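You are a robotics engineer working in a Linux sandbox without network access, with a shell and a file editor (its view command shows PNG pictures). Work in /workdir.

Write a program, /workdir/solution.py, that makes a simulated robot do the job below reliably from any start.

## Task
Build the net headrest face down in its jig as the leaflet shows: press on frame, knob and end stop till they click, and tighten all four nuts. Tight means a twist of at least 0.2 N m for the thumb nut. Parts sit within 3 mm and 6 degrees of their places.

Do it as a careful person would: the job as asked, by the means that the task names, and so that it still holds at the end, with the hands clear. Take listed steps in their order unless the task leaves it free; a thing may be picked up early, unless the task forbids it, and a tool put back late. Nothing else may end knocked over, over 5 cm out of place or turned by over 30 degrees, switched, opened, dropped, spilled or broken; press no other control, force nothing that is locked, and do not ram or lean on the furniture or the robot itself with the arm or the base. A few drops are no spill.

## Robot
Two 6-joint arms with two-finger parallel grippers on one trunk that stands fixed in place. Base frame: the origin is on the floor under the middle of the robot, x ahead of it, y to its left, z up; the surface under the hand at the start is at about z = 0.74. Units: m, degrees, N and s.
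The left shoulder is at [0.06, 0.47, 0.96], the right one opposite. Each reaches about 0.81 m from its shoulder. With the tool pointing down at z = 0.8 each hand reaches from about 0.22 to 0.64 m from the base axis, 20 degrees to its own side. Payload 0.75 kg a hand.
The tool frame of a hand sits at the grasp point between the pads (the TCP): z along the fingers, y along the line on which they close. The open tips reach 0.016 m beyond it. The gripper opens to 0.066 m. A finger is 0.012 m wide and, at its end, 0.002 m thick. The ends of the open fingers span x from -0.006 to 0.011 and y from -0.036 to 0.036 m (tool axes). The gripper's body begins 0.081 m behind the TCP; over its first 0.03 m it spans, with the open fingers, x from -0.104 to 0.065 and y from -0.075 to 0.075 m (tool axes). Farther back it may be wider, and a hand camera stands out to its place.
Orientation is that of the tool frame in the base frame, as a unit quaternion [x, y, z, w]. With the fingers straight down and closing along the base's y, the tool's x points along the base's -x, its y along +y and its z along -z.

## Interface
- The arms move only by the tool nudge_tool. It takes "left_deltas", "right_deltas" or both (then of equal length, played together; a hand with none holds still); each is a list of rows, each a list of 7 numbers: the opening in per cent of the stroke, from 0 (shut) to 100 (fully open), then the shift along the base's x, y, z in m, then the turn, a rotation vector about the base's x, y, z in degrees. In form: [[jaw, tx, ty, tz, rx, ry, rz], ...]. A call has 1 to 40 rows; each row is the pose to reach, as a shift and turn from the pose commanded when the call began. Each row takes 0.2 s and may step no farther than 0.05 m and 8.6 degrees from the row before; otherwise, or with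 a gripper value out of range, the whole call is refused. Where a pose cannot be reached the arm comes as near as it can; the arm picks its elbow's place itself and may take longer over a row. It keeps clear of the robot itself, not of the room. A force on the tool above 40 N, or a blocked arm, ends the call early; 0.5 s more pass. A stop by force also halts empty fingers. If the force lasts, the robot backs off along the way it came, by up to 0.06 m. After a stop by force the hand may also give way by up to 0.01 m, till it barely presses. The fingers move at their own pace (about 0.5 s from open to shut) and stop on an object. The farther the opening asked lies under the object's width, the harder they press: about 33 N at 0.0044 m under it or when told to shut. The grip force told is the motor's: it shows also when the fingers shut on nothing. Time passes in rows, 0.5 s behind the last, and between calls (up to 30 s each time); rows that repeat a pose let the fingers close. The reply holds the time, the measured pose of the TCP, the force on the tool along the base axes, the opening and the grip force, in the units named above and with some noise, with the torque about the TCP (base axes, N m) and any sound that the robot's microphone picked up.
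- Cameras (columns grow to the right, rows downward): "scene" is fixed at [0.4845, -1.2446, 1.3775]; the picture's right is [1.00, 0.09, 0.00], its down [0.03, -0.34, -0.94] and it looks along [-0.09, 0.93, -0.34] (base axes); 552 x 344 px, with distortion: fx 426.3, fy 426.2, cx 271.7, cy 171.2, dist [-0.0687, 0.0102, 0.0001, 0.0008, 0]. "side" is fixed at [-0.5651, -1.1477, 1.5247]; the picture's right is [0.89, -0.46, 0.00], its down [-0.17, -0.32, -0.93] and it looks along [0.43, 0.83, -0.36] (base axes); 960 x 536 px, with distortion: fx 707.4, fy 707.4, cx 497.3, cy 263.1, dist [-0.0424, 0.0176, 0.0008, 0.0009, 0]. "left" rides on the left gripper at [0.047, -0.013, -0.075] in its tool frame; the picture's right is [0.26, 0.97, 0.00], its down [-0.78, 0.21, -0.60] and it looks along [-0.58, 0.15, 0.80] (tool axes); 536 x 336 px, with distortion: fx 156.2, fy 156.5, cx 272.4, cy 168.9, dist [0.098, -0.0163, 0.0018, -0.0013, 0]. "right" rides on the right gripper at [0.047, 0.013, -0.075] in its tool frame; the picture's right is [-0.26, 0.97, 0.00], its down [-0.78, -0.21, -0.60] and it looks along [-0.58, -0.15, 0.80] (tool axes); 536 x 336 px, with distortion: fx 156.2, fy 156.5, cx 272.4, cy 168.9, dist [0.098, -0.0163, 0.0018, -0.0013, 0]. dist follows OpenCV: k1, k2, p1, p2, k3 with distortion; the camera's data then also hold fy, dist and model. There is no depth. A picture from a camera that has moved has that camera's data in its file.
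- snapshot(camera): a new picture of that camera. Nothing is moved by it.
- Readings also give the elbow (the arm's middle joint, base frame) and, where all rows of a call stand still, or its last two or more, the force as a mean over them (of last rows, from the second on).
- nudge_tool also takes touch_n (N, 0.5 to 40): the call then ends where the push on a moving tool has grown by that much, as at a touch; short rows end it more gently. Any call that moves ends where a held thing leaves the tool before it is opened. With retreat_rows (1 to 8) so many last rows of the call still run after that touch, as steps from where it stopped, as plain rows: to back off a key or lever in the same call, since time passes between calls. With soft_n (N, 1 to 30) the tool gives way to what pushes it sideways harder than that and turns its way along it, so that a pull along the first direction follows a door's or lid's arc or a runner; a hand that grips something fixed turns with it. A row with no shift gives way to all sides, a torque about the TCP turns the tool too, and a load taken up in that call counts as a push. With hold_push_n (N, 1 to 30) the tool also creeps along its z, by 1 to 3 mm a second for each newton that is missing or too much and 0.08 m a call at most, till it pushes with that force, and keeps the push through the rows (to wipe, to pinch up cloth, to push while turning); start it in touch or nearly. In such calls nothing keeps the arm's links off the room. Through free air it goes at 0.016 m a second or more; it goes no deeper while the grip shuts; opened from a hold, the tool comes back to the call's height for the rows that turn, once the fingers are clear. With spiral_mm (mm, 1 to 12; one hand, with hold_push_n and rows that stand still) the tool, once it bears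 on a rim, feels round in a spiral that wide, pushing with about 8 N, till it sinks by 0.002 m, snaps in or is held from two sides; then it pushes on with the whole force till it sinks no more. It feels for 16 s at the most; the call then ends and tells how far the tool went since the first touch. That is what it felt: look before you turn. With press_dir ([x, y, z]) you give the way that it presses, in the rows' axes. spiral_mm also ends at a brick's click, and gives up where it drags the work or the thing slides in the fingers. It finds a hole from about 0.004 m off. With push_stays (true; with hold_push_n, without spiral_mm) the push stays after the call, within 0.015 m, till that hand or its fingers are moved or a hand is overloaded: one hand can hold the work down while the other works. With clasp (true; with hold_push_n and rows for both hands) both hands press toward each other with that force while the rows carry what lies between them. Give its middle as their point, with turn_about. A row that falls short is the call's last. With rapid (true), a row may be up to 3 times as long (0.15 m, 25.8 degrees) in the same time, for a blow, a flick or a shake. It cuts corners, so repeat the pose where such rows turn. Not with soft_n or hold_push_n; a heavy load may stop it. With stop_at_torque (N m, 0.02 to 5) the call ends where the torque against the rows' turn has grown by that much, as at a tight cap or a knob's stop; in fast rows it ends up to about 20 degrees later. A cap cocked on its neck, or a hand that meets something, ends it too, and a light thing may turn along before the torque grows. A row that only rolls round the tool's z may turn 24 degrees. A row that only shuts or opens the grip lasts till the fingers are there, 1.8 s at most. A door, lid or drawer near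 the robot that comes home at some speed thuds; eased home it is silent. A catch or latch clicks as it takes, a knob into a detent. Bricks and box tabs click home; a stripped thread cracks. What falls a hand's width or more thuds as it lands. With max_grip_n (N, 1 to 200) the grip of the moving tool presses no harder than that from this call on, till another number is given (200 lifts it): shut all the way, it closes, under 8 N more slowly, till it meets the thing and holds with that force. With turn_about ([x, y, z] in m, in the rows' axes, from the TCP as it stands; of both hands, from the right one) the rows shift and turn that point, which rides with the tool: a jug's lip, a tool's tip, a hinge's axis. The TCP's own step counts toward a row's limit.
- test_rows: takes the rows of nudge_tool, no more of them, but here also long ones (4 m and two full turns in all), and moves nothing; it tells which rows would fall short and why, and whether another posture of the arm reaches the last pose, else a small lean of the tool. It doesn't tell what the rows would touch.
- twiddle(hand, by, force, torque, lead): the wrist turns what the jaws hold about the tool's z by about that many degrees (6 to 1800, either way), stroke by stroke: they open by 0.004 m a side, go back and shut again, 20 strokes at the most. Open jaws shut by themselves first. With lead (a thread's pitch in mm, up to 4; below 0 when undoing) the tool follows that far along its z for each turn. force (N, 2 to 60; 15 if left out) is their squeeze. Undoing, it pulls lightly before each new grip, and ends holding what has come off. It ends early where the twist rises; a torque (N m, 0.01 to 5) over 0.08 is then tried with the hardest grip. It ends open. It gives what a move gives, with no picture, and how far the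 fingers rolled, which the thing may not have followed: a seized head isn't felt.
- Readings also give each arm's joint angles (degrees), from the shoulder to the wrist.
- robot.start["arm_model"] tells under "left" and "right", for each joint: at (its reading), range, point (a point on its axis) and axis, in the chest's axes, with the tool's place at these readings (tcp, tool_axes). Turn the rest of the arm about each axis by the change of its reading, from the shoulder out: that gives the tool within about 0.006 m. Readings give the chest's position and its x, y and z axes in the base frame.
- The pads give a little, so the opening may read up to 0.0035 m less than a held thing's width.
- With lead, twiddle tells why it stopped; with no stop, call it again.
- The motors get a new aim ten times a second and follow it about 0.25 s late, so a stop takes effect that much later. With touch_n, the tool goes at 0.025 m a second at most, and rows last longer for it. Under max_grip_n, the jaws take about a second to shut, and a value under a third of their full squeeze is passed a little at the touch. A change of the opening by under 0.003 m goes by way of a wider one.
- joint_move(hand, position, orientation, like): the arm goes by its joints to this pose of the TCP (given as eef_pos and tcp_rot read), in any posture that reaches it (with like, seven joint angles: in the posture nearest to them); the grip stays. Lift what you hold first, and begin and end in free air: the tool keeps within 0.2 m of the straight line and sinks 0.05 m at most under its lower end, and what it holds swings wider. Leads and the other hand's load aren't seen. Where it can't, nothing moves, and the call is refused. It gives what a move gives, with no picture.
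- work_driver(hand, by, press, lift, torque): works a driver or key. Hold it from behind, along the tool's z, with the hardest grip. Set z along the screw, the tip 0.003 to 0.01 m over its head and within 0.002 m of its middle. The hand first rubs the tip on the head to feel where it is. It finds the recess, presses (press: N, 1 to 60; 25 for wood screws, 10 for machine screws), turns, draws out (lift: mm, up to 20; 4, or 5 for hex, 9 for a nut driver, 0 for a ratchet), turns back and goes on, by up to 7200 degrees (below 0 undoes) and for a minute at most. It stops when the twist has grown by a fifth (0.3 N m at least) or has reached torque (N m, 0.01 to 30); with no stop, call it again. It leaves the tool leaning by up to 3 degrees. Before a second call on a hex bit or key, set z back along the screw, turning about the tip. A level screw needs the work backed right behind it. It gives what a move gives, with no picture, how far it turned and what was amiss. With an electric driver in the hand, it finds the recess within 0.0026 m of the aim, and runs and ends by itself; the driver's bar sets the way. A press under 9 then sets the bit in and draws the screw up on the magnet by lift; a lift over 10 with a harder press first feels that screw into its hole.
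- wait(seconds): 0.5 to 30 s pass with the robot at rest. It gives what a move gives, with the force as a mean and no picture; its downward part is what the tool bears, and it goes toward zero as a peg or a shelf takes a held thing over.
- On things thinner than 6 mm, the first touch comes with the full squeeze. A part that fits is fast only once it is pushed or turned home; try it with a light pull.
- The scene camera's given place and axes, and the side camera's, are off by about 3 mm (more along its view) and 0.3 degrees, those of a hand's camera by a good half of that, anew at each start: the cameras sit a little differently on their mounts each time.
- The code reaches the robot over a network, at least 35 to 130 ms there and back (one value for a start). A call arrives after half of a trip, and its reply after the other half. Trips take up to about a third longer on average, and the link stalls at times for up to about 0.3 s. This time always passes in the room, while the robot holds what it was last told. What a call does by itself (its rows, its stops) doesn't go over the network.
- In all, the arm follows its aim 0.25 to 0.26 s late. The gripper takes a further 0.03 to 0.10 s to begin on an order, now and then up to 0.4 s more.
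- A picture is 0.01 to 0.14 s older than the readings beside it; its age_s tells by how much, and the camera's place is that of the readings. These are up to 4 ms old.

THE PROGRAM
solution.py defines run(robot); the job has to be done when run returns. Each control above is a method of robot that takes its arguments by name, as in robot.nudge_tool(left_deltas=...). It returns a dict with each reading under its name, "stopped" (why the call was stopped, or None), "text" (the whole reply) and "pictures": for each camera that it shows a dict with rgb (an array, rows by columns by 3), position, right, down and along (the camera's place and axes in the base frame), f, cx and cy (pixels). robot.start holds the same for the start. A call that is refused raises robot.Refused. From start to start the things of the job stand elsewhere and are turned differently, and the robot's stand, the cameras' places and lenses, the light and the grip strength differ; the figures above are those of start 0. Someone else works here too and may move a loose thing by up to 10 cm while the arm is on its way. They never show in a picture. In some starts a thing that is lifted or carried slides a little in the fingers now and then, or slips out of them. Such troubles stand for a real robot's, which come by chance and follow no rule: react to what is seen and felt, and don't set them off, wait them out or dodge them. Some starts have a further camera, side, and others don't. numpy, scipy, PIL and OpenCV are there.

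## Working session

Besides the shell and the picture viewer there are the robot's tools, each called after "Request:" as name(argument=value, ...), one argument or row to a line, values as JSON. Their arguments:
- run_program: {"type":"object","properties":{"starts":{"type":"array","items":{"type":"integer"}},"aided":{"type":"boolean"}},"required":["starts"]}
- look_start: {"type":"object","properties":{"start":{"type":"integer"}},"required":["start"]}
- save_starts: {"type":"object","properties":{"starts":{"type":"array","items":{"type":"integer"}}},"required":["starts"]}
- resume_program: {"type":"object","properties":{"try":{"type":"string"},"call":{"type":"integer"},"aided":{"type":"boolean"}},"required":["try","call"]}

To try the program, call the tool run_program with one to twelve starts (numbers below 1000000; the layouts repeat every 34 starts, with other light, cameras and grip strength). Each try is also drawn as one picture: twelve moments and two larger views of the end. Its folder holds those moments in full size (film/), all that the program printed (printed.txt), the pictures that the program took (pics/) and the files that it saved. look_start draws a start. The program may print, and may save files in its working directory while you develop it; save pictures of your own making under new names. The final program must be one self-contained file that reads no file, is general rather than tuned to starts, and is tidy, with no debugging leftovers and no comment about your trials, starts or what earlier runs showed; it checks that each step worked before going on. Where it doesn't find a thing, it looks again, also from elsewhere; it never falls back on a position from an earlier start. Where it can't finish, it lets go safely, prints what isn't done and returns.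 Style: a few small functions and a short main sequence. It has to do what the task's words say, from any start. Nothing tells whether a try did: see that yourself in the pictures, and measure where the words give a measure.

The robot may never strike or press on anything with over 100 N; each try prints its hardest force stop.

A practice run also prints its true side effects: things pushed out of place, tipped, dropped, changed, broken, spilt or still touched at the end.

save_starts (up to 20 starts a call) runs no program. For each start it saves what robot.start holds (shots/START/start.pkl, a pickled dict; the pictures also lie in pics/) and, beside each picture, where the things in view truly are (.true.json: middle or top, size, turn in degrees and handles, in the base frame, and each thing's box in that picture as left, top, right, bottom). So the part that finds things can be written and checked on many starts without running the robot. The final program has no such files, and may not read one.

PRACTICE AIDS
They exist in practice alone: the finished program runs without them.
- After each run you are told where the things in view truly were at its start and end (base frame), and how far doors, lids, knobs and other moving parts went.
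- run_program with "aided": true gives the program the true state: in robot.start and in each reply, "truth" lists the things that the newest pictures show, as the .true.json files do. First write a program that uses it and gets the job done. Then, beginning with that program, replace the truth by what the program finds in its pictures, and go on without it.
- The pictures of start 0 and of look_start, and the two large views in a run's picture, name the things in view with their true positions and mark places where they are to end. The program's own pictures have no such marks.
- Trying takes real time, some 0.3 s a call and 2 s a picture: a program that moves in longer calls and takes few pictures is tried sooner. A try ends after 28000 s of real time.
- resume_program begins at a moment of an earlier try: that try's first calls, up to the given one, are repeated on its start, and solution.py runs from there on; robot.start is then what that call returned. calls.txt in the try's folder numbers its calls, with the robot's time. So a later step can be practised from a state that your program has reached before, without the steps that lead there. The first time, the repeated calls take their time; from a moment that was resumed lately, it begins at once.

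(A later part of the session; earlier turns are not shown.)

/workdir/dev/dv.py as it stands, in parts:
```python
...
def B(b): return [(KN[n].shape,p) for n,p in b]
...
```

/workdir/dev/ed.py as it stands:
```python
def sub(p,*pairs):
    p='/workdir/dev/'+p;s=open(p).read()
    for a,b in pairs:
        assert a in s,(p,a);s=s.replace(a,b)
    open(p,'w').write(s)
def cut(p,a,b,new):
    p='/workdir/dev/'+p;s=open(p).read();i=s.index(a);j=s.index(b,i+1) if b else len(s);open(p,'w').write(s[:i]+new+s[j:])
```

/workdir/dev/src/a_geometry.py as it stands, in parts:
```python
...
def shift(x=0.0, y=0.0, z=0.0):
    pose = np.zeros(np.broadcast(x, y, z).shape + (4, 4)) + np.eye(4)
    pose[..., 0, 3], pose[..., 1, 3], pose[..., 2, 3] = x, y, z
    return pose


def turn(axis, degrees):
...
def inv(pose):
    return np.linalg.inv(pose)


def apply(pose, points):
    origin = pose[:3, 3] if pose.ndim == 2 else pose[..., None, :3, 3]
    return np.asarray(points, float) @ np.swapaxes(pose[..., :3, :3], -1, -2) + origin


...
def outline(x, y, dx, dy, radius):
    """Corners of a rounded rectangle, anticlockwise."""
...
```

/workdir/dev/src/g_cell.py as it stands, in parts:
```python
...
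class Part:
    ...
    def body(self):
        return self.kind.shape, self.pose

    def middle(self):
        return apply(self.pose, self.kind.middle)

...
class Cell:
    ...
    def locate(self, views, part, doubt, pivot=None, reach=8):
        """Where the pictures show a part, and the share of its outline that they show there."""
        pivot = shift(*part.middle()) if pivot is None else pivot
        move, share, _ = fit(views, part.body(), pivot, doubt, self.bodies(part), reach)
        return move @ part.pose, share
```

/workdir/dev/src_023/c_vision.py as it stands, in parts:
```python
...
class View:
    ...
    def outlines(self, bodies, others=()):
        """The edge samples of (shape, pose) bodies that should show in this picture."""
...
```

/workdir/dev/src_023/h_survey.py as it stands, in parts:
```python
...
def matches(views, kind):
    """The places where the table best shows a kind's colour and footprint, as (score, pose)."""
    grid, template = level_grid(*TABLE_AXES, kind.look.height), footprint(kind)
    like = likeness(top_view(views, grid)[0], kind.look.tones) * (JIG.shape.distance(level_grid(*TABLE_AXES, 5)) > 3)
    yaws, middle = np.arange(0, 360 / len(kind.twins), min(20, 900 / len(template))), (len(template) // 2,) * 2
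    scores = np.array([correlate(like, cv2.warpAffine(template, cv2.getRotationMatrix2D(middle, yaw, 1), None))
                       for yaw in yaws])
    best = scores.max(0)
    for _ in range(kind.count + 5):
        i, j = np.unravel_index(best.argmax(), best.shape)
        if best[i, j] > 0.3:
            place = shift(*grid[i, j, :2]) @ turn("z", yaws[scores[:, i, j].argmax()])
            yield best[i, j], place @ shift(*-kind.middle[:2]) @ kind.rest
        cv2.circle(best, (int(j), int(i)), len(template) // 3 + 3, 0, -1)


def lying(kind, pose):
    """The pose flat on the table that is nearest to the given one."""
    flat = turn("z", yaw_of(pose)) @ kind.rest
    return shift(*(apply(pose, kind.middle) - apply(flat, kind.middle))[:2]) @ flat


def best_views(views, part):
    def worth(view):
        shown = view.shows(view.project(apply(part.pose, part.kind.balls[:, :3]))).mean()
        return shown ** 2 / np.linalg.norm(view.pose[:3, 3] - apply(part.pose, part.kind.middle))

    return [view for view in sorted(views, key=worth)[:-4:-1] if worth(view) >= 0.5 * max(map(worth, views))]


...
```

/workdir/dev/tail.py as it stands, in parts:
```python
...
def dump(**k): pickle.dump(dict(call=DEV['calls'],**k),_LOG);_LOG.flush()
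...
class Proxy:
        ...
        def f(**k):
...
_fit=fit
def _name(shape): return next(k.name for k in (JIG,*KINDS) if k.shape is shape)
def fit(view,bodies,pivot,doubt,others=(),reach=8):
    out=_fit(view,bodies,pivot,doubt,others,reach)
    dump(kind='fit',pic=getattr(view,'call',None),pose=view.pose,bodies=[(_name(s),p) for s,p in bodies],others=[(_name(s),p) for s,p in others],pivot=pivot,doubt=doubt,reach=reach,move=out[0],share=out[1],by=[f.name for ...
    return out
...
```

```bash
cd /workdir/dev; cat src/i_build.py main4.py truth.py tail.py dv.py mock.py mockx.py lib.py
```

```text
# ---------------------------------------------------------------- handling

def track_held(cell, arm, view):
    """Measures how the held part sits in the fingers."""
    part, pads = arm.held, arm.tool() @ shift(*PAD)
    part.pose = arm.tool() @ inv(arm.anchor)
    pose, share = cell.locate(view, part, [0.8, 0.6, 0.25, 1, 1.5, 1], pads)
    slid, slid_share = cell.locate(view, part, [3, 0.6, 3, 1.5, 7, 1.5], pads, 20)
    note('held', to_twist(inv(pads) @ pose @ inv(part.pose) @ pads), share, to_twist(inv(pads) @ slid @ inv(part.pose) @ pads), slid_share)
    moved = np.subtract(*(view.project(apply(each, part.kind.balls[:, :3])) for each in (slid, pose)))
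    if slid_share > share + 0.15 and np.median(np.linalg.norm(moved, axis=1)) > 2:
        pose, arm.anchor = slid, inv(slid) @ arm.tool()
    part.pose, arm.grip = pose, inv(pose) @ arm.tool()


def pick_up(cell, plan):
    arm, part = cell.arms[plan.hand], plan.part
    note('plan', part.kind.name, plan.hand, plan.cost, plan.grip[:3, 3], Rotation.from_matrix(plan.grip[:3, :3]).as_euler('ZXY', True), plan.goal[:3, 3])
    arm.jaws, part.pose, arm.source = plan.opening, plan.start, plan.start
    clear = apply(part.pose, part.kind.balls[:, :3])[:, 2].max() - apply(part.pose @ plan.grip, PAD)[2] + 14
    for height, doubt, reach in ((clear + 50, 6, 18), (clear + 12, 2.5, 10), (clear - 3, 1.5, 8)):
        if height > clear + 20:
            cell.travel(arm, shift(z=height) @ part.pose @ plan.grip)
        else:
            arm.glide(shift(z=height) @ part.pose @ plan.grip, learn=True)
        pose, share = cell.locate(cell.look(arm), part, [doubt, doubt, 0.5, 0.25, 0.25, doubt], reach=reach)
        note('seen', offset(part.pose, pose), share)
        if share < 0.35:
            cell.forget(part)
            raise Trouble(f"the {part.kind.name} isn't where it was")
        part.pose = lying(part.kind, pose)
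    part.pose = pose
    arm.glide(pose @ plan.grip, step=7)
    note('at grip', offset(pose @ plan.grip, arm.tool()))
    arm.set_jaws(0)
    note('width', arm.opening, plan.width, offset(pose @ plan.grip, arm.tool()))
    if abs(arm.opening + 1.5 - plan.width) > 3.5:
        cell.forget(part)
        raise Trouble(f"the fingers missed the {part.kind.name}")
    pads = plan.grip @ shift(*PAD)
    slack = to_twist(inv(pose @ pads) @ arm.tool() @ shift(*PAD))
    arm.held = part
    arm.grip = arm.anchor = pads @ from_twist(slack * [1, 0, 1, 0, 1, 0]) @ inv(shift(*PAD))
    arm.glide(shift(z=30) @ arm.tool(), step=10)
    track_held(cell, arm, cell.look(arm))


def let_go(arm):
    arm.held = None
    arm.set_jaws(arm.opening + 8)
    arm.glide(shift(z=40) @ arm.tool(), step=10)


def put_down(cell, arm, spot):
    part = arm.held
    cell.travel(arm, shift(z=20) @ spot @ arm.grip)
    track_held(cell, arm, cell.look(arm))
    arm.glide(shift(z=-1) @ spot @ arm.grip, step=6)
    part.pose = lying(part.kind, part.pose)
    let_go(arm)


def sight(cell, arm, base, place):
    """The tool pose that puts the held part at its place on the base, from a picture of both."""
    view = cell.look(arm)
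    track_held(cell, arm, view)
    pose, _ = cell.locate(view, base, [1, 1, 0.4, 0.15, 0.15, 0.5], base.pose @ place, 6)
    tips = min(4, 130 / np.abs(arm.held.kind.balls).max()) * np.mgrid[-1:1:9j, -1:1:9j].reshape(2, -1)
    goals = pose @ place @ turn("x", tips[0]) @ turn("y", tips[1]) @ arm.grip
    short = -cell.calibration.room(arm.hand, shift(z=-4) @ goals)
    return goals[np.argmin(np.hypot(*tips) + 5 * short.clip(0))]


def insert(cell, arm, seat, base, place):
    """Sets the held part into its guides, trying round the spot where it lands on their rim."""
    part = arm.held
    hover = seat.entry + 3 + 0.02 * np.abs(part.kind.balls).max()
    cell.travel(arm, shift(z=hover + 25) @ base.pose @ place @ arm.grip)
    arm.glide(shift(z=hover + 8) @ sight(cell, arm, base, place), step=8, learn=True)
    goal = sight(cell, arm, base, place)
    for attempt in range(22):
        aim = shift(*apply(turn("z", 137.5 * attempt), (0.45 * np.sqrt(attempt), 0, 0)))
        arm.glide(shift(z=hover + 6) @ aim @ goal, shift(z=hover) @ aim @ goal, step=7, learn=True)
        goal = sight(cell, arm, base, place)
        arm.glide(shift(z=seat.entry - 7) @ aim @ goal, step=3)
        landed = offset(goal @ inv(arm.grip), part.pose)
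        note('in', aim[:2, 3], landed, seat.entry)
        if landed[2] < seat.entry - 2.7:
            arm.glide(shift(*offset(goal, arm.tool())[:2], seat.sunk or -4) @ goal, step=4)
            landed = offset(sight(cell, arm, base, place) @ inv(arm.grip), part.pose)
            note('down', landed, seat.sunk, arm.clicks)
            if landed[2] < seat.sunk + 2.3 or part.kind in (FRAME, END_STOP, KNOB):
                return
    raise Trouble(f"the {part.kind.name} doesn't go into its place")


def move_aside(cell, plan):
    pick_up(cell, plan)
    put_down(cell, cell.arms[plan.hand], plan.goal)


def fetch(cell, seat):
    """Picks a part up in a grip that can bring it to its seat, and returns the plan for that."""
    for kind in cell.missing():
        if kind in cell.missing() and (kind is seat.kind or cell.last_seen is not None):
            search(cell, kind)
    for detours_left in range(9, -1, -1):
        plan, last = plan_next(cell, seat, detours_left)
        if last:
            pick_up(cell, plan)
            return plan
        move_aside(cell, plan)


def fit_part(cell, seat):
    plan, base = fetch(cell, seat), cell.fitted(seat.base)
    arm, part, place = cell.arms[plan.hand], plan.part, seat.pose @ inv(seat.place()) @ plan.goal
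    arm.clicks = 0
    insert(cell, arm, seat, base, place)
    if part.kind in (KNOB, END_STOP):
        return press_test(cell, arm, part, base, place, seat)
    let_go(arm)
    part.pose, part.seat = base.pose @ seat.pose @ shift(z=5.7 * (part.kind is NUT)), seat
    view = cell.look(arm)
    pose, share = cell.locate(view, part, [1.5, 1.5, 2, 2, 2, 1.5])
    note('rest', offset(part.pose, pose), share)
    part.pose, share = cell.locate(view, part, [1, 1, 0.01, 0.01, 0.01, 1])


def tighten(cell, seat):
    """Screws a nut down stroke by stroke, till its twist stops two strokes running."""
    nut, place = cell.seated(seat), cell.fitted(seat.base).pose @ seat.pose
    hand, tools = plan_strokes(cell, nut, place)
    arm, turned, stops = cell.arms[hand], 0, 0
    note('strokes', hand, len(tools), tools[0][:3, 2])
    arm.jaws = NUT_JAWS
    cell.travel(arm, shift(z=28) @ tools[0])
    arm.glide(tools[0], step=6, learn=True)
    while stops < 2:
        arm.set_jaws(0)
        if abs(arm.opening - 24.5) > 2.5 or turned > 3200:
            raise Trouble("a thumb nut doesn't screw down")
        stops = 0 if arm.glide(*tools[1:], stop_at_torque=0.3) else stops + 1
        reached = np.argmin([np.linalg.norm(offset(arm.tool(), tool)) for tool in tools])
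        note('turn', arm.opening, reached, offset(tools[reached], arm.tool()), stops)
        turned += SWING * reached
        arm.set_jaws(NUT_JAWS)
        if stops < 2:
            arm.glide(*tools[reached::-1], learn=True)
    arm.glide(shift(z=40) @ arm.tool(), step=10)
    nut.pose = place
    cell.look(arm)
    note('turned', turned)


def recover(cell):
    """Lays back what a hand still holds, and opens and lifts the hands."""
    for arm in cell.arms.values():
        part = arm.held
        if part and arm.opening > 8:
            with contextlib.suppress(Trouble):
                arm.glide(shift(z=35) @ arm.tool(), step=8)
                put_down(cell, arm, arm.source)
        if part:
            cell.forget(part)
        if arm.jaws == 0:
            with contextlib.suppress(Trouble):
                let_go(arm)


STEPS=[(fit_part,s) for s in SEATS[:16]]+[(tighten,s) for s in SEATS[12:16] if TIGHT]+[(fit_part,s) for s in SEATS[16:]]
def run(robot):
    if RESUME: cell,first=restore(*RESUME)
    else:
        cell,first=Cell(robot),0;find_jig(cell)
        cell.true_jig=np.array([t for t in robot.start['truth'] if t['name']=='headrest post'][0]['centre'][:2])*1e3+[47,395]
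        for arm in cell.arms.values(): calibrate(cell,arm)
        dump(kind='survey',truth=robot.start['truth'])
    for step in range(first,min(LAST,len(STEPS))):
        checkpoint(cell,step);job,seat=STEPS[step]
        for k in range(4):
            try: job(cell,seat);break
            except Trouble as e:
                note('TROUBLE',e,show=True);tell_truth(cell,seat.kind)
                for a in cell.arms.values():
                    if np.abs(a.joints-PARKED).max()>5: a.view();tell_truth(cell,seat.kind)
                recover(cell)
                if k==3 or 'to be seen' in str(e): return
        tell_truth(cell,seat.kind)
    for a in cell.arms.values(): cell.park(a)
    checkpoint(cell,step+1)
def press_test(cell, arm, part, base, place, seat):
    h=arm.hand;goal=sight(cell,arm,base,place);e=offset(goal,arm.tool())
    for z in (-2,-5,-9,-14,-20):
        arm.glide(shift(*e[:2],z)@goal,step=3);note('push',z,offset(goal,arm.tool()),arm.reply[h+'_ft_force'],arm.clicks);arm.view()
        for k in (part.kind,POST,FRAME): tell_truth(cell,k)
    let_go(arm);part.pose, part.seat = base.pose @ seat.pose, seat
    cell.look(arm);tell_truth(cell,part.kind)
NAMES={'net panel':PANEL,'neck cushion':CUSHION,'tilt pawl':TILT_PAWL,'collar saddle':SADDLE,'lift pawl':LIFT_PAWL,'headrest post':POST,'collar cover':COVER,'pivot liner':LINER,'pivot clamp':CLAMP,'headrest frame':FRAME,'coat knob':KNOB,'end stop':END_STOP,'thumb nut':NUT}
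def true_pose(t):
    k=NAMES[t['name']];return levelled(k,k.rest,_tp(t,k))
def _tp(t,k):
    return shift(t['centre'][0]*1e3,t['centre'][1]*1e3,740)@turn('z',t['yaw']+90+180*(k is CLAMP))@shift(90*(k is POST))@(shift(z=12)@turn('y',-8.9)@shift(z=-12) if k is POST else np.eye(4))

# ---- dev only
import pickle, time, os, sys, traceback, glob
np.set_printoptions(precision=1,suppress=True,linewidth=200)
DEV=dict(calls=0,truth=[],clock=0,cell=None,seen=[])
_LOG=open('log.pkl','wb');_TXT=open('notes.txt','w')
def dump(**k): pickle.dump(dict(call=DEV['calls'],**k),_LOG);_LOG.flush()
def fmt(a): return f'{a:.2f}' if isinstance(a,(float,np.floating)) else '['+' '.join(f'{x:.1f}' for x in a)+']' if isinstance(a,np.ndarray) and a.ndim==1 else str(a)
def note(*a,show=False):
    s=f"{DEV['calls']} {DEV['clock']:.0f}s "+' '.join(map(fmt,a));_TXT.write(s+'\n');_TXT.flush()
    if show: print(s)
class Proxy:
    def __init__(s,r): s._r=r;s.start=r.start;s.Refused=r.Refused
    def __getattr__(s,n):
        if n.startswith('_'): raise AttributeError(n)
        def f(**k):
            try: r=getattr(s._r,n)(**k)
            except s.Refused as e: note('REFUSED',n,str(e)[:300]);raise
            DEV['calls']+=1;DEV['clock']=r.get('clock',DEV['clock'])
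            if n=='snapshot' and r.get('truth'): DEV['truth']=r['truth'];DEV['seen']+=[t for t in r['truth'] if t['name']=='thumb nut' and DEV['calls']<250 and all(np.abs(np.subtract(t['centre'],o['centre'])).max()>.01 for o in DEV['seen']+s.start['truth'])]
            d={a:b for a,b in r.items() if a!='pictures'}
            dump(kind=n,args=k,r=d)
            extra=[l for l in r['text'].split('\n') if l and not l.startswith(('left','right','chest','clock'))]
            if n!='snapshot' and (r['stopped'] or extra): note('REPLY',n,r['stopped'],'|',' '.join(extra)[:400])
            return r
        return f
_fit=fit
def _name(shape): return next(k.name for k in (JIG,*KINDS) if k.shape is shape)
def fit(view,bodies,pivot,doubt,others=(),reach=8):
    out=_fit(view,bodies,pivot,doubt,others,reach)
    dump(kind='fit',pic=getattr(view,'call',None),pose=view.pose,bodies=[(_name(s),p) for s,p in bodies],others=[(_name(s),p) for s,p in others],pivot=pivot,doubt=doubt,reach=reach,move=out[0],share=out[1],by=[f.name for f in traceback.extract_stack()[-5:-1]])
    return out
_view=Arm.view
def view_(s):
    v=_view(s);v.call=DEV['calls']
    dump(kind='view',hand=s.hand,joints=s.joints,opening=s.opening,tool=s.tool(),pose=v.pose,focal=v.focal,centre=v.centre,lens=v.lens,jig=s.calibration.jig(),png=cv2.imencode('.png',v.rgb.astype('u1'),[16,1])[1],free=cv2.imencode('.png',v.free)[1])
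    return v
Arm.view=view_
_follow=Arm.follow
def follow_(s,path,learn=False,*a,**k):
    free=learn
    q0,trim=s.joints,s.trim.copy();r=_follow(s,path,free,*a,**k)
    dump(kind='follow',hand=s.hand,q0=q0,path=np.array(path),q=s.joints,aim=s.aim,trim=trim,free=free,held=s.held and s.held.kind.name,err=offset(s.calibration.tool(s.hand,path[-1]),s.tool()),tool=s.tool(),opening=s.opening)
    return r
Arm.follow=follow_
class _P(pickle.Pickler):
    def persistent_id(s,o):
        if isinstance(o,Proxy): return 'robot'
        if isinstance(o,Kind): return 'K'+o.name
        if isinstance(o,type) and globals().get(o.__name__) is o and o.__module__==Arm.__module__: return 'C'+o.__name__
class _U(pickle.Unpickler):
    def persistent_load(s,i):
        return DEV['robot'] if i=='robot' else globals()[i[1:]] if i[0]=='C' else next(k for k in (JIG,*KINDS) if k.name==i[1:])
def checkpoint(cell,step):
    with open(f"state_{DEV['calls']}.pkl",'wb') as f: _P(f).dump((cell,step,DEV['calls']))
    note('== step',step,STEPS[step][1].kind.name if step<len(STEPS) else '','cpu %.0f'%time.process_time())
def restore(run,call):
    cell,step,DEV['calls']=_U(open(f'/workdir/runs/{run}/state_{call}.pkl','rb')).load()
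    for a in cell.arms.values(): a.read(DEV['robot'].wait(seconds=0.5));a.take_aim()
    return cell,step
def tell_truth(cell,kind):
    for t in DEV['truth']:
        if NAMES.get(t['name']) is kind: note('truth',np.array(t['centre'])*1e3-[*cell.true_jig,740],t['yaw']+90,t['tilt'],np.array(t['foot_top_z'])*1e3-740)
_run=run
def run(robot):
    DEV['robot']=Proxy(robot)
    try: _run(DEV['robot'])
    except Exception: note(traceback.format_exc()[-700:],show=True)
    note('end cpu %.0f'%time.process_time())
from lib import *
KN={k.name:k for k in (JIG,*KINDS)}
def log(run,st='*'):
    f=open(sorted(glob.glob(f'/workdir/runs/{run:03d}_start{st}/log.pkl')+glob.glob(f'/workdir/runs/{run:03d}_start{st}_*/log.pkl'))[0],'rb');L=[]
    while True:
        try: L.append(pickle.load(f))
        except Exception: return L
def mkview(l):
    v=View(dict(rgb=cv2.imdecode(l['png'],1),f=l['focal'][0],fy=l['focal'][1],cx=l['centre'][0],cy=l['centre'][1],dist=l['lens']),l['pose']);v.free=cv2.imdecode(l['free'],0);v.l=l;return v
def B(b): return [(KN[n].shape,p) for n,p in b]
def show(L,call,size=(480,330),which=None,draw=True,pad=25,box=None):
    l=[l for l in L if l['kind']=='view' and l['call']<=call][-1];v=mkview(l);F=[f for f in L if f['kind']=='fit' and f['pic']==l['call']];P=[];txt=str(l['call'])
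    for f in F:
        v.pose=f['pose'];P.append(v.project(v.outlines([(s,f['move']@p) for s,p in B(f['bodies'])],B(f['others']))[:,:3]));txt+=' %s %.2f'%(f['bodies'][0][0].split()[-1],f['share'])
    lo,hi=np.zeros(2),np.array([536.,336])
    if which is not None and len(P)>which and len(P[which]): lo,hi=P[which].min(0)-pad,P[which].max(0)+pad
    if box: lo,hi=np.array(box[:2],float),np.array(box[2:],float)
    k=(np.array(size)/(hi-lo)).min();o=np.array(size)/2-k*(lo+hi)/2
    im=cv2.warpAffine((255*(v.rgb/255)**0.75).astype('u1'),np.array([[k,0,o[0]],[0,k,o[1]]]),size,flags=cv2.INTER_CUBIC)
    for p,c in zip(P*draw,itertools.cycle([(255,255,0),(0,255,0),(255,0,255),(0,255,255)])):
        for u in (p*k+o).round().astype(int)[::1 if k>1.5 else 2]: cv2.circle(im,tuple(map(int,u)),int(k>3),c,-1)
    cv2.putText(im,txt,(3,15),0,0.5,(255,0,0),1);return im
def views(L,a=0,b=1e9): return [l['call'] for l in L if l['kind']=='view' and a<=l['call']<=b]
def fits(L,a=0,b=1e9,jig=False):
    for f in L:
        if f['kind']=='fit' and a<=f['call']<=b and (jig or f['by'][-1]!='look'):
            print(f['call'],f['bodies'][0][0],f['by'][-2],'%.2f'%f['share'],to_twist(inv(f['pivot'])@f['move']@f['pivot']).round(1))
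def moves(L,a=0,b=1e9):
    for f in L:
        if f['kind']=='nudge_tool': r=f['r']
        if f['kind']=='follow' and a<=f['call']<=b: print(f['call'],f['hand'][0],len(f['path']),f['tool'][:3,3].round(1),'err',f['err'].round(1),'F',r.get(f['hand']+'_mean force',r[f['hand']+'_ft_force']),'w %.1f'%f['opening'])
def mosaic(V,z=12,g=None,k=1):
    g=level_grid(*TABLE_AXES,z) if g is None else g;tot=0;W=1e-6
    for view in V:
        rays, pixels = view.pose[:3, 3] - g, view.project(g)
        w = view.shows(pixels) * unit(rays)[..., 2] ** 6 * 270 ** 2 / (rays ** 2).sum(-1);tot=tot+view.colours(pixels)/view.table_colour*[130,150,170]*w[...,None];W=W+w
    return cv2.resize((tot/W[...,None]).clip(0,255).astype('u1')[::-1,::-1],None,fx=k,fy=k)
"""smoke test of ../solution.py on a kinematic stand-in: python mock.py START"""
import sys,os,runpy,pickle,numpy as np
os.makedirs('/tmp/mock%s'%sys.argv[1],exist_ok=True);os.chdir('/tmp/mock%s'%sys.argv[1])
G={'__name__':'sol'};exec(compile(open('/workdir/solution.py').read(),'/workdir/solution.py','exec'),G);globals().update({k:v for k,v in G.items() if k[:2]!='__'})
class Mock:
    class Refused(Exception): pass
    def __init__(s,st):
        s.r=pickle.load(open(f'/workdir/shots/{st}/start.pkl','rb'));s.t=0
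        s.q={h:np.delete(s.r[h+'_joint angles'],2)*SENSES[h] for h in SENSES};s.aim={h:links(h,q)[-1] for h,q in s.q.items()};s.w={h:66 for h in SENSES}
        import json,glob
        T=[]
        for f in glob.glob(f'/workdir/shots/{st}/pics/*.true.json'):
            t=json.load(open(f));t=t if isinstance(t,list) else next(v for v in t.values() if isinstance(v,list));T+=[x for x in t if x['centre'] not in [o['centre'] for o in T]]
        s.start=dict(s.reply(),truth=T)
    def reply(s):
        r=dict(stopped=None,text='',clock=s.t)
        for h,q in s.q.items():
            p=links(h,q)[-1];r.update({h+'_joint angles':np.insert(q*SENSES[h],2,0).tolist(),h+'_eef_pos':p[:3,3]/1e3,h+'_tcp_rot':Rotation.from_matrix(p[:3,:3]).as_quat(),h+'_width':s.w[h]/1e3,h+'_ft_force':[0,0,0],h+'_mean force':[0,0,0],h+'_wrist_torque':[0,0,0],h+'_grasp_force':0})
        return r
    def to(s,h,aim):
        c=joints_for(h,aim)
        if np.abs(links(h,c)[-1]-aim).max()>0.5 or c[1]>70 or c[4]>126 or abs(c[5])>175: print('UNREACHABLE',h,c)
        t=weight_torques(links(h,c));m=c-Arm.SAG[0]-Arm.SAG[1]*t;f=Arm.FRICTION[0]+Arm.FRICTION[1]*abs(t);s.q[h]=s.q[h].clip(m-f,m+f)
    def nudge_tool(s,**k):
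        for h in SENSES:
            last=np.zeros(7);base=s.aim[h];assert len(k.get(h+'_deltas',[]))<=40
            for row in k.get(h+'_deltas',[]):
                row=np.array(row);assert 0<=row[0]<=100 and np.linalg.norm((row-last)[1:4])<=.05;last=row;s.t+=.2
                a=from_twist([0,0,0,*row[4:]])@base;a[:3,3]=base[:3,3]+row[1:4]*1e3;s.to(h,a);s.aim[h]=a;s.w[h]=row[0]*.663 or W[0]
        s.t+=.6;return s.reply()
    def joint_move(s,hand,position,orientation,like=None):
        a=shift(*np.multiply(position,1e3));a[:3,:3]=Rotation.from_quat(orientation).as_matrix();s.aim[hand]=a;s.to(hand,a);s.t+=1.3;return s.reply()
    def wait(s,seconds): s.t+=seconds;return s.reply()
    def twiddle(s,**k): return s.reply()
    def snapshot(s,camera):
        c=links(camera,s.q[camera])[-1]@MOUNTS[camera]
        return dict(stopped=None,text='',pictures={camera:dict(s.r['pictures'][camera],position=c[:3,3]/1e3,right=c[:3,0],down=c[:3,1],along=c[:3,2])})
W=[20];_pu=G['pick_up']
def pu(cell,plan,*a,**k): W[0]=plan.width-1;return _pu(cell,plan,*a,**k)
G['pick_up']=pu;G['fit']=lambda *a,**k:(np.eye(4),0.8,np.diag([9,9,9,99,99,99.]));G['dump']=lambda **k:0
if os.path.exists('/workdir/dev/mockx.py'): exec(open('/workdir/dev/mockx.py').read())
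m=Mock(int(sys.argv[1]));G['run'](m);print('mock',sys.argv[1],'done at %.0f s, cpu %.0f'%(m.t,time.process_time()))

_n=Mock.nudge_tool;CNT=[0]
def nn(s,**k):
    r=_n(s,**k)
    if 'stop_at_torque' in k:
        CNT[0]+=1
        if CNT[0]%16 in(14,15): r['stopped']='torque'
    return r
Mock.nudge_tool=nn
_s=Mock.snapshot
def ss(s,camera):
    r=_s(s,camera if camera in SENSES else 'left');p=[t for t in s.start['truth'] if t['name']=='headrest post'][0]['centre']
    r['truth']=[dict(name='thumb nut',centre=[p[0]-.1,p[1]+y,.747],yaw=0,tilt=0,foot_top_z=[.74,.754]) for y in (.8,.85)];return r
Mock.snapshot=ss
def sj(view):
    p=[t for t in m.start['truth'] if t['name']=='headrest post'][0]['centre'];return 1,(np.array(p[:2])*1e3+[47-550,396])*(sys._getframe(1).f_code.co_name=='find_jig')
G['spot_jig']=sj
def ident(cell,views):
    T=m.start['truth']+ss(m,'left')['truth'];j=np.array([t for t in T if t['name']=='headrest post'][0]['centre'][:2])*1e3+[47,395]
    cell.parts=[Part(NAMES[t['name']],shift(*-j,-740)@true_pose(t)) for t in T]
G['identify']=ident;G['find_leaflet']=lambda v,o:shift(160)
import pickle,json,glob,time,sys
from geo import load,sheet,start
for f in sorted(glob.glob('/workdir/dev/src/*.py')): exec(compile(open(f).read(),f,'exec'))
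np.set_printoptions(precision=2,suppress=True,linewidth=200)
exec(open('/workdir/dev/truth.py').read())
def note(*a,**k): NOTES.append(a)
NOTES=[]
def truths(s):
    out=[]
    for f in glob.glob(f'/workdir/shots/{s}/pics/*.true.json'):
        t=json.load(open(f));t=t if isinstance(t,list) else next(v for v in t.values() if isinstance(v,list))
        out+=[x for x in t if x['centre'] not in [o['centre'] for o in out]]
    return out
def wrap(d): return (d+180)%360-180
```

```bash
cd /workdir/dev; for f in sv.py rec.py t.py mo.py ed.py f.sh ins.py hs.py geo.py; do echo "#### $f"; cat $f; done; ls /workdir/runs; df -h /workdir | tail -1; du -sh /workdir/runs
```

```text
#### sv.py
from dv import *
RUNS=[(22,s) for s in (1,4,15,18,24,26,28,31,36)];NEW=[(23,s) for s in (61,36,35,42,52,63,58,60)]
@functools.cache
def sdata(run,s):
    L=log(run,s);k=[l for l in L if l['kind']=='survey'][0];T=list(k['truth'])
    end=([int(l.split()[0]) for l in open(f'/workdir/runs/{run:03d}_start{s}/notes.txt') if ' leaflet ' in l]+[9999])[0]
    for l in L:
        if l['kind']=='snapshot' and l['call']<=end: T+=[t for t in l['r'].get('truth',[]) if all(np.abs(np.subtract(t['centre'],o['centre'])).max()>.004 for o in T)]
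    j=np.array([t for t in T if t['name']=='headrest post'][0]['centre'][:2])*1e3+[47,395]
    V=[mkview(l) for l in L if l['kind']=='view' and end>=l['call']>k['call']]
    return V,[Part(NAMES[t['name']],shift(*-j,-740)@true_pose(t)) for t in T if t['name'] in NAMES],[(np.array(t['centre'][:2])*1e3-j,t['yaw'],t['size']) for t in T if t['name']=='leaflet']
if __name__=='__main__':
  for r,s in RUNS+[(22,29)]:
    L=log(r,s);print(s,' '.join('%.0f'%(100*f['share']) for f in L if f['kind']=='fit'))
    if s!=29: V,P,F=sdata(r,s);print('   ',len(P),F)
  L=log(22,29);sheet([show(L,c,(400,260)) for c in views(L)[-16:-13]]+[cv2.resize(v.rgb.astype('u1'),(400,260),interpolation=3) for v in sdata(22,24)[0][:9]],4)
#### rec.py
from sv import *
def fakecell():
    c=Cell.__new__(Cell);c.jig=Part(JIG,np.eye(4));c.parts=[];return c
if __name__=='__main__':
 for r,s in eval(sys.argv[1]):
    V,P,F=sdata(r,s);c=fakecell();t0=time.time();NOTES.clear();D=recognise(c,V,1.35);o=[]
    sc={id(n[3].base):n[2] for n in NOTES if n[0]=='found'}
    for p in sorted(c.parts,key=lambda p:KINDS.index(p.kind)):
        q=min(P,key=lambda q:np.linalg.norm((q.pose-p.pose)[:2,3]));d=np.linalg.norm((q.pose-p.pose)[:2,3]);a=min(abs(wrap(yaw_of(q.pose)-yaw_of(p.pose)+t)) for t in p.kind.twins)*(p.kind.twins!=ROUND)
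        me=[n[2] for n in NOTES if n[0]=='found' and n[1]==p.kind.name and np.allclose(n[3],p.pose[:2,3])][0]
        riv=max([n[2] for n in NOTES if n[0]=='found' and n[1]!=p.kind.name and np.linalg.norm(n[3]-p.pose[:2,3])<25]+[0])
        o.append(f"{p.kind.name.split()[-1][:4]} {me:.1f}"+(f"/{riv:.1f}" if riv>me-.35 else '')+('' if (d<6 and a<8 and q.kind is p.kind) or (p.kind is NUT and d>25) else f" !!{d:.0f},{a:.0f}"))
    print(s,*o,[k.name for k in c.missing()],'%.0fs'%(time.time()-t0),'ends',[round(float(abs(n[2])),2) for n in NOTES if n[0]=='ends' and n[1]=='net panel'][:1],'doubt',[p.kind.name for p in D],to_twist(find_leaflet(V,shift(150)))[[0,1,5]],F)
#### t.py
from lib import *
if __name__=='__main__': print('   ',' '.join(f'{s.kind.name.split()[-1][:7]:7}' for s in SEATS))
ALL=(6,11,16,24,26,33,12,4,5,19,9,18,0,1,15,25,28,8,10,13,14,17,20,21,22,23,29,30,32,27,2,3,7,31)
def fake(s):
    T=truths(s);c=Cell.__new__(Cell);c.jig=Part(JIG,np.eye(4));c.leaflet=shift(175 if s%34 in(24,26,6,11,16,33) else 160);c.calibration=Calibration();c.calibration.values[:2]=np.array([t for t in T if t['name']=='headrest post'][0]['centre'][:2])*1e3+[47,396]
    c.parts=[Part(NAMES[t['name']],inv(c.calibration.jig())@true_pose(t)) for t in T if t['name'] in NAMES];return c
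if __name__=='__main__':
  for s in eval(sys.argv[1]):
    c=fake(s);o=[];t0=time.time()
    for seat in SEATS:
        tag=''
        if not [p for p in c.loose() if p.kind is seat.kind]: o.append('?');continue
        try:
            for k in range(10):
                pl,last=plan_next(c,seat,9-k);pl.part.pose=pl.goal
                if last: break
                tag+='*' if pl.part.kind is seat.kind else 'C'
            p=pl.part;o.append(f"{pl.hand[0]}{np.degrees(np.arcsin(-pl.grip[2,0])):+03.0f}{tag or '/'}{pl.cost:<2.0f}")
        except Trouble:
            p=[p for p in c.loose() if p.kind is seat.kind][0]
            Q=[Plan(c,h,p,p.pose,seat.place(),seat.sunk) for h in SHOULDERS];o.append(tag+'XX'+''.join('-'if np.isinf(x.min()) else n for q in Q for n,x in (('t',q.take_costs),('p',q.put_costs)))+'X')
        p.pose=seat.place();p.seat=seat
    print(f'{s:3}',*o,'%.0f'%(time.time()-t0),flush=True)
#### mo.py
from dv import *
def data(name,by,runs,step=1):
    D=[]
    for r,s in runs:
        L=log(r,s);V={l['call']:l for l in L if l['kind']=='view'};seen=set()
        for f in L:
            if f['kind']=='fit' and f['bodies'][0][0]==name and f['by'][-2] in by and f['share']>.25 and f['pic'] not in seen:
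                seen.add(f['pic']);D.append((V[f['pic']],f,s))
    o=[]
    for l,f,s in D[::step]: v=mkview(l);v.pose=f['pose'];o.append((v,f,s))
    return o
R23=[(23,s) for s in (42,58,60,63,35)]
def score(shape,D,flat=True):
    sh=[]
    for v,f,s in D:
        p=f['move']@f['bodies'][0][1];k=KN[f['bodies'][0][0]];p=lying(k,p)
        sh.append(fit(v,[(shape,p)],shift(*apply(p,k.middle)),[1.5,1.5,.2,.1,.1,3],(),5)[1])
    return np.array(sh)
def tune(mk,p,D):
    p=np.array(p,float);best=score(Shape(*mk(*p)),D).mean();print(p,best)
    for st in (.8,.4):
        for i in range(len(p)):
            for d in (st,-st):
                while True:
                    q=p.copy();q[i]+=d
                    if q[i]<.05: break
                    s=score(Shape(*mk(*q)),D).mean()
                    if s>best+.001: best,p=s,q
                    else: break
    print(p,best,np.sort(score(Shape(*mk(*p)),D))[:6],flush=True)
if __name__=='__main__':
  if sys.argv[1]=='a':
    D=data('clamp',['pick_up'],R23,2);print(len(D))
    tune(lambda w,l,r,c,hy,hd:[Solid(ANY,(0,0,w,l,r),(0,13-c,(13,c))),mark(ANY,(0,0,w-2*c-.2,l-2*c-.2,max(r-c,.5)),13),*[mark(DARK,disc(0,hy,hd),13)]*4],[26,45,5,1.5,12,6.6],D)
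  else:
    D=data('liner',['pick_up'],R23,2);print(len(D))
    tune(lambda w,h,d,g,gz:[Solid(WHITE, (0, h/2, w, h, 0), (-d/2, d/2), [disc(0, gz, g)], ACROSS)],[24,15.6,15.8,12,16],D)
def vis(v,shape,p,size=(260,260),pad=8):
    rows=v.outlines([(shape,p)]);e=Edges(v,rows,3);found=e.match(np.zeros(len(rows)),.7)[0]
    lo,hi=e.pixels.min(0)-pad,e.pixels.max(0)+pad;k=(np.array(size)/(hi-lo)).min();o=np.array(size)/2-k*(lo+hi)/2
    im=cv2.warpAffine(v.rgb.astype('u1'),np.array([[k,0,o[0]],[0,k,o[1]]]),size,flags=cv2.INTER_CUBIC)
    for u,f in zip((e.pixels*k+o).round().astype(int),found): cv2.circle(im,tuple(map(int,u)),1,(0,200,0) if f>.5 else (255,0,0),-1)
    return im
#### ed.py
def sub(p,*pairs):
    p='/workdir/dev/'+p;s=open(p).read()
    for a,b in pairs:
        assert a in s,(p,a);s=s.replace(a,b)
    open(p,'w').write(s)
def cut(p,a,b,new):
    p='/workdir/dev/'+p;s=open(p).read();i=s.index(a);j=s.index(b,i+1) if b else len(s);open(p,'w').write(s[:i]+new+s[j:])
#### f.sh
#!/bin/bash
# f.sh run start from to [grep -v pattern]
awk -v a=$3 -v b=$4 '$1+0>=a && $1+0<=b' /workdir/runs/$(printf %03d $1)_start$2/notes.txt | grep -vE " ends |${5:-xxxx}" | cut -c1-${W:-130}
#### ins.py
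import re,sys,glob,collections
R=collections.defaultdict(list)
for f in sorted(glob.glob(f'/workdir/runs/{int(sys.argv[1]):03d}_start*/notes.txt')):
    s=f.split('start')[1][:-10];o=''
    for l in open(f):
        w=l.split()
        if len(w)<3: continue
        v=[x.split() for x in re.findall(r'\[(.*?)\]',l)]
        if w[2]=='plan': name=' '.join(l.split('[')[0].split()[3:-2]);o=''
        if w[2]=='in' and len(o)<60: o+=' '+v[1][2]
        if w[2]=='down': o+='>'+v[0][2]
        if w[2]=='rest': R[name].append(f"{s}:{o} ={v[0][2]}/{w[-1]}")
for k,v in R.items(): print(k,' | '.join(v))
#### hs.py
import re,sys,glob
for f in sorted(glob.glob(f'/workdir/runs/{int(sys.argv[1]):03d}_start*/notes.txt')):
    last=None;n=0
    for l in open(f):
        if ' plan ' in l: name=' '.join(l.split('[')[0].split()[3:-1])+' ['+l.split('[')[2];last=None;n=0
        m=re.match(r'(\d+) \d+s held (\[.*?\]) (\S+) (\[.*?\]) (\S+)',l)
        if m:
            a,b=float(m[3]),float(m[5])
            if (b>a+.12 or (last and max(a,b)<.6*last)) and n<3: print(f.split('start')[1][:-10],name,m[1],'%.2f'%(last or 0),a,b,m[4]);n+=1
            last=max(a,b)
#### geo.py
import numpy as np, cv2, pickle, json
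from scipy.spatial.transform import Rotation as Rot
np.set_printoptions(precision=4,suppress=True,linewidth=200)
def K(p): return np.array([[p['f'],0,p['cx']],[0,p.get('fy',p['f']),p['cy']],[0,0,1.]])
def camR(p):
    R=np.array([p['right'],p['down'],p['along']],float).T
    u,_,v=np.linalg.svd(R); return u@v
def ray(p,uv):
    uv=np.array(uv,float).reshape(-1,1,2)
    n=cv2.undistortPointsIter(uv,K(p),np.array(p['dist'],float),None,None,(3,50,1e-9)).reshape(-1,2)
    d=np.c_[n,np.ones(len(n))]@camR(p).T
    return d/np.linalg.norm(d,axis=1)[:,None]
def proj(p,X):
    X=(np.array(X,float).reshape(-1,3)-p['position'])@camR(p)
    return cv2.projectPoints(X,np.zeros(3),np.zeros(3),K(p),np.array(p['dist'],float))[0].reshape(-1,2)
def onz(p,uv,z):
    d=ray(p,uv); o=np.array(p['position'])
    return o+d*((z-o[2])/d[:,2])[:,None]
def tri(obs):
    A=np.zeros((3,3));b=np.zeros(3)
    for p,uv in obs:
        d=ray(p,uv)[0];M=np.eye(3)-np.outer(d,d);A+=M;b+=M@np.array(p['position'])
    return np.linalg.solve(A,b)
def start(s): return pickle.load(open(f'/workdir/shots/{s}/start.pkl','rb'))
def load(run,st='*',name='log.pkl'):
    import glob
    return pickle.load(open(sorted(glob.glob(f'/workdir/runs/{run:03d}_start{st}/{name}'))[0],'rb'))
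def snaps(L): return [next(iter(l['r']['pictures'].values())) for l in L if l['kind']=='snap']
def sheet(ims,n,name='m.png',label=True):
    ims=[np.ascontiguousarray(i).copy() for i in ims]
    H=max(i.shape[0] for i in ims);W=max(i.shape[1] for i in ims)
    ims=[cv2.copyMakeBorder(i,0,H-i.shape[0],0,W-i.shape[1],0) for i in ims]
    if label is not False:
        for k,i in enumerate(ims): cv2.putText(i,str(k) if label is True else str(label[k]),(3,16),0,0.55,(255,0,255),1)
    while len(ims)%n: ims.append(ims[0]*0)
    cv2.imwrite('/workdir/dev/'+name,np.vstack([np.hstack(ims[i:i+n]) for i in range(0,len(ims),n)])[...,::-1])
def plane(p,o,ex,ey,w,h,res):
    u,v=np.meshgrid((np.arange(w)-w/2)*res,(np.arange(h)-h/2)*res)
    X=np.array(o)+u.reshape(-1,1)*ex+v.reshape(-1,1)*ey
    uv=proj(p,X); c=(X-p['position'])@camR(p); uv[np.hypot(c[:,0],c[:,1])>2.2*c[:,2]]=-10
    return cv2.remap(p['rgb'],uv.reshape(h,w,2).astype('f4'),None,cv2.INTER_CUBIC)
002_start1
004_start0
005_start16
006_start16
007_start0
007_start1
007_start2
007_start3
008_start0
008_start1
009_start0
010_start0
010_start16
010_start3
011_start0
011_start3
012_start0
012_start16
013_start0
014_start0
014_start16
014_start27
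015_start16
015_start27
016_start16
017_start16
018_start16
019_start16
020_start16
021_start16
021_start2
021_start27
021_start31
021_start4
021_start8
022_start1
022_start15
022_start18
022_start24
022_start26
022_start28
022_start29
022_start31
022_start36
022_start4
023_start35
023_start36
023_start42
023_start52
023_start58
023_start60
023_start61
023_start63
/dev/vda        252G  3.4G   78G   5% /
1.7G	/workdir/runs
```

```bash
cd /workdir/dev; cat > q.py <<'E'
from ed import *
sub('tail.py',("""def fit(view,bodies,pivot,doubt,others=(),reach=8):
    out=_fit(view,bodies,pivot,doubt,others,reach)
    dump(kind='fit',pic=getattr(view,'call',None),pose=view.pose,bodies=[(_name(s),p) for s,p in bodies],others=[(_name(s),p) for s,p in others],pivot=pivot,doubt=doubt,reach=reach,move=out[0],share=out[1],by=[f.name for f in traceback.extract_stack()[-5:-1]])
""","""def fit(views,body,pivot,doubt,others=(),reach=8):
    out=_fit(views,body,pivot,doubt,others,reach);by=[f.name for f in traceback.extract_stack()[-6:-1] if f.name[0]!='<']
    for view in views if 'examine' not in by and 'settle' not in by else (): dump(kind='fit',pic=getattr(view,'call',None),pose=view.pose,bodies=[(_name(body[0]),body[1])],others=[(_name(s),p) for s,p in others],pivot=pivot,doubt=doubt,reach=reach,move=out[0],share=out[1],by=by)
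"""))
sub('dv.py',("v.outlines([(s,f['move']@p) for s,p in B(f['bodies'])],B(f['others']))","v.outline(*[(s,f['move']@p) for s,p in B(f['bodies'])][0],B(f['others']))"))
sub('mo.py',("p=lying(k,p)","p=levelled(k,k.rest,p)"),("fit(v,[(shape,p)],","fit([v],(shape,p),"),("v.outlines([(shape,p)])","v.outline(shape,p)"))
sub('src/h_survey.py',("place @ shift(*-kind.middle[:2]) @ kind.rest","place @ kind.rest"))
cut('src/h_survey.py','def lying(','def best_views','''def levelled(kind, like, pose):
    """The pose nearest to the given one that a part comes to when it is slid on the level from like."""
    turned = pose @ inv(like)
    turned = turn("z", np.degrees(np.arctan2(turned[1, 0] - turned[0, 1], turned[0, 0] + turned[1, 1]))) @ like
    return shift(*(apply(pose, kind.middle) - apply(turned, kind.middle))[:2]) @ turned


''')
sub('src/h_survey.py',("cell.locate(view, part,","cell.locate([view], part,"),("lying(part.kind, pose)","levelled(part.kind, part.pose, pose)"))
E
python q.py; (time python rec.py "NEW[:4]") > a.txt 2>&1 & (python rec.py "NEW[4:]") > b.txt 2>&1; wait; cat a.txt b.txt
```

```text
61 pane 1.5 !!3,180 cove 1.7 cush 1.7 pawl 1.7 pawl 1.6 stop 1.7 nut 1.5 nut 1.4 clam 1.5 clam 1.5 knob 1.4 line 1.7 line 1.7 ['frame', 'post', 'saddle', 'thumb nut'] 19s ends [0.03] doubt ['thumb nut', 'frame', 'saddle', 'thumb nut', 'post', 'post', 'post', 'saddle'] [182. -30.   0.] []
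36 pane 1.6 fram 1.6 cove 1.6 cush 1.8 pawl 1.5 pawl 1.8 stop 1.8 nut 1.4 clam 1.6 clam 1.4 knob 1.7 line 1.7 line 1.6 ['post', 'saddle', 'thumb nut'] 19s ends [0.41] doubt ['thumb nut', 'thumb nut', 'post', 'saddle', 'thumb nut'] [140.   0.   0.] []
35 pane 1.4 fram 1.5 sadd 1.4 cove 1.8 cush 1.4 pawl 1.6 pawl 1.7 stop 1.7 nut 1.5 nut 1.4 nut 1.4 clam 1.4 clam 1.4 knob 1.6 line 1.6 line 1.6 ['post', 'thumb nut'] 18s ends [0.29] doubt ['thumb nut', 'post', 'post'] [167.  45.   6.] []
42 pane 1.6 fram 1.6 cove 1.7 cush 1.6 pawl 1.6 pawl 1.7 stop 1.9 nut 1.5 nut 1.5 nut 1.4 clam 1.5 clam 1.5 knob 1.6 line 1.8 line 1.5 ['post', 'saddle', 'thumb nut'] 18s ends [0.59] doubt ['saddle', 'thumb nut', 'post', 'saddle', 'post', 'post', 'thumb nut', 'post'] [125.  30.   8.] []

real	1m19.231s
user	1m17.399s
sys	0m0.585s
52 fram 1.4 post 1.4 cove 1.9 cush 1.5 pawl 1.8 pawl 1.8 stop 1.8 nut 1.5 nut 1.5 nut 1.4 nut 1.4 clam 1.6 clam 1.5 knob 1.5 line 1.7 line 1.7 ['net panel', 'saddle'] 20s ends [0.42] doubt ['net panel', 'saddle', 'saddle'] [173.  45.  -2.] []
63 pane 1.5 fram 1.4 cove 1.9 cush 1.6 pawl 1.6 pawl 1.7 stop 1.8 nut 1.5 nut 1.5 nut 1.4 nut 1.4 clam 1.6 knob 1.5 line 1.7 line 1.7 ['post', 'saddle', 'clamp'] 19s ends [0.34] doubt ['saddle', 'clamp', 'post', 'clamp', 'clamp', 'clamp', 'clamp', 'clamp', 'post', 'post'] [197.   0.  -4.] []
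58 pane 1.5 fram 1.6 post 1.4 sadd 1.5 cove 1.8 cush 1.6 pawl 1.6 pawl 1.8 stop 1.7 nut 1.5 nut 1.5 nut 1.4 nut 1.4 clam 1.6 clam 1.6 knob 1.4 line 1.8 line 1.8 [] 19s ends [0.57] doubt [] [179. -15.   0.] []
60 pane 1.6 fram 1.4 post 1.5 cove 1.6 cush 1.6 pawl 1.7 pawl 1.8 stop 1.8 nut 1.5 nut 1.4 nut 1.4 nut 1.4 clam 1.5 clam 1.4 knob 1.6 line 1.7 line 1.7 ['saddle'] 18s ends [0.67] doubt ['saddle'] [176.  15.  -2.] [(array([271.,  17.]), -93.0, [0.42, 0.193, 0.265])]
```

```bash
cd /workdir/dev; (python t.py "[2,3,9,18]") > a.txt 2>&1 & (python t.py "[24,26,27]") > b.txt 2>&1; wait; cat a.txt b.txt
```

```text
Still running in the background as job /tmp/bash_jobs.1000/adfa67f96cdc (pid 6048).
```

```bash
cd /workdir/dev; cat a.txt b.txt; top -bn1 | head -12
```

```text
    panel   cushion frame   pawl    liner   liner   saddle  pawl    post    clamp   clamp   cover   nut     nut     nut     nut     stop    knob   
  2 XX-p-pX XX---pX XX---pX XX---pX XX---pX XX-p-pX XX-p-pX XX-p-pX XX---pX XX---pX XX-p--X XX-p-pX XX---pX XX-p-pX ? ? XX-p-pX XX-p-pX 181
  3 XX-p-pX XX---pX XX---pX XX---pX XX---pX XX-p-pX XX-p-pX XX-p-pX XX---pX XX---pX XX-p--X XX-p-pX XX---pX XX-p-pX ? ? XX-p-pX XX-p-pX 164
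  9 XX-p-pX XX-p-pX XX-p-pX XX-p--X XX-p-pX XX-p--X XX-p-pX XX-p-pX XX-p--X XX-p-pX XX-p--X XX-p-pX XX-p-pX XX-p--X ? ? XX-p-pX XX-p-pX 181
    panel   cushion frame   pawl    liner   liner   saddle  pawl    post    clamp   clamp   cover   nut     nut     nut     nut     stop    knob   
 24 XX-p-pX XX-p-pX XX-p-pX XX-p-pX XX-p-pX XX-p-pX XX-p-pX XX-p-pX XX-p-pX XX-p-pX XX-p--X XX-p-pX XX-p-pX XX-p-pX ? ? XX-p-pX XX-p-pX 132
 26 XX-p-pX XX-p-pX XX-p-pX XX-p-pX XX-p-pX XX-p-pX XX-p-pX XX-p-pX XX-p-pX XX-p-pX XX-p-pX XX-p-pX XX-p-pX XX-p-pX ? ? XX-p-pX XX-p-pX 187
 27 XX-p-pX XX---pX XX-p-pX XX---pX XX---pX XX-p-pX XX-p-pX XX-p-pX XX---pX XX---pX XX-p-pX XX-p-pX XX---pX XX-p-pX ? ? XX-p-pX XX-p-pX 153
top - 02:20:17 up  5:14,  0 users,  load average: 1.16, 1.55, 1.07
Tasks: 76 total, 2 running, 74 sleep, 0 d-sleep, 0 stopped, 0 zombie
%Cpu(s): 38.1 us, 11.9 sy,  0.0 ni, 45.2 id,  2.4 wa,  0.0 hi,  0.0 si,  2.4 st 
MiB Mem :   3987.2 total,   3333.3 free,    477.7 used,    417.6 buff/cache     
MiB Swap:      0.0 total,      0.0 free,      0.0 used.   3509.5 avail Mem 

  PID USER      PR  NI    VIRT    RES    SHR S  %CPU  %MEM     TIME+ COMMAND
 6050 agent     20   0  571084 184756  46676 R 103.4   4.5   9:35.41 python3.13
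 6074 agent     20   0    8484   5568   3308 R   4.9   0.1   0:00.01 top
    1 root      10 -10   66384  13788   9872 S   0.0   0.3   1:12.67 process_a+
    2 root      20   0       0      0      0 S   0.0   0.0   0:00.00 kthreadd
    3 root      20   0       0      0      0 S   0.0   0.0   0:00.00 pool_work+
```

```bash
cd /workdir/dev; kill -- -$(cat /tmp/bash_jobs.1000/adfa67f96cdc/pid); sed -i 's/levelled(k,k.rest,/levelled(k,shift(z=740)@k.rest,/' truth.py; (timeout 400 python t.py "[2,3,9,18]") > a.txt 2>&1 & (timeout 400 python t.py "[24,26,27]") > b.txt 2>&1; wait; cat a.txt b.txt
```

```text
    panel   cushion frame   pawl    liner   liner   saddle  pawl    post    clamp   clamp   cover   nut     nut     nut     nut     stop    knob   
  2 l-32/18 r+40/15 r-40CCC*16 r-40/12 r-32/6  l-39*12 r-16/1  r-16/1  r+16C6  r-40/2  l-40*9  r-16/0  r-24/0  l-32*1  ? ? r-08/0  r-24/0  32
  3 l-40/14 r+40/15 r+47C*22 r-40/10 r-48/6  l-39/12 r-24/1  r+08/1  r+16/6  r-40*2  l-40*9  r-16/0  r-24/0  l-32/2  ? ? r-08/0  l-32/1  26
  9 l-16/1  l-32*2  l-16/2  l-24*1  l-32/1  l-16*0  r-32/2  r-32/2  l-32CC*3  r-48/5  l-08*0  r-24/1  l-24/1  l-16/0  ? ? r-16/0  l-08/0  30
 18 l-16/2  l-32*2  l-24/2  l-24*1  l-32*1  l-16*0  r-32/5  r-32/2  l+00C*5  l-24/6  l-08/0  r-24/1  l-24/1  l-08*0  ? ? r-16/0  l-08/0  26
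    panel   cushion frame   pawl    liner   liner   saddle  pawl    post    clamp   clamp   cover   nut     nut     nut     nut     stop    knob   
 24 l-08/0  r-40/3  l+00C0  r-32/2  r-24/1  l+08/1  r-08/0  r-16C1  r-32/3  l-08/0  l-08/0  r-08/0  l-08/0  l-08/0  ? ? r-08/0  l-08/0  18
 26 l-08/0  r-24/2  l-16C0  r-16/1  r-08/0  l-08/0  r-08/0  r+08/2  r+00/0  l-24/1  l-08/0  r-08/0  r-08/0  l-08/0  ? ? l+16/1  l-08/0  26
 27 l-39C13 r+24/3  r-40CC*5  r-16/1  r-16/0  r+32/4  r-08/0  r-16/1  r-08/0  r-08/0  l-32/8  r-08/0  r-08/0  l-32/1  ? ? r-08/0  l-32/1  28
```

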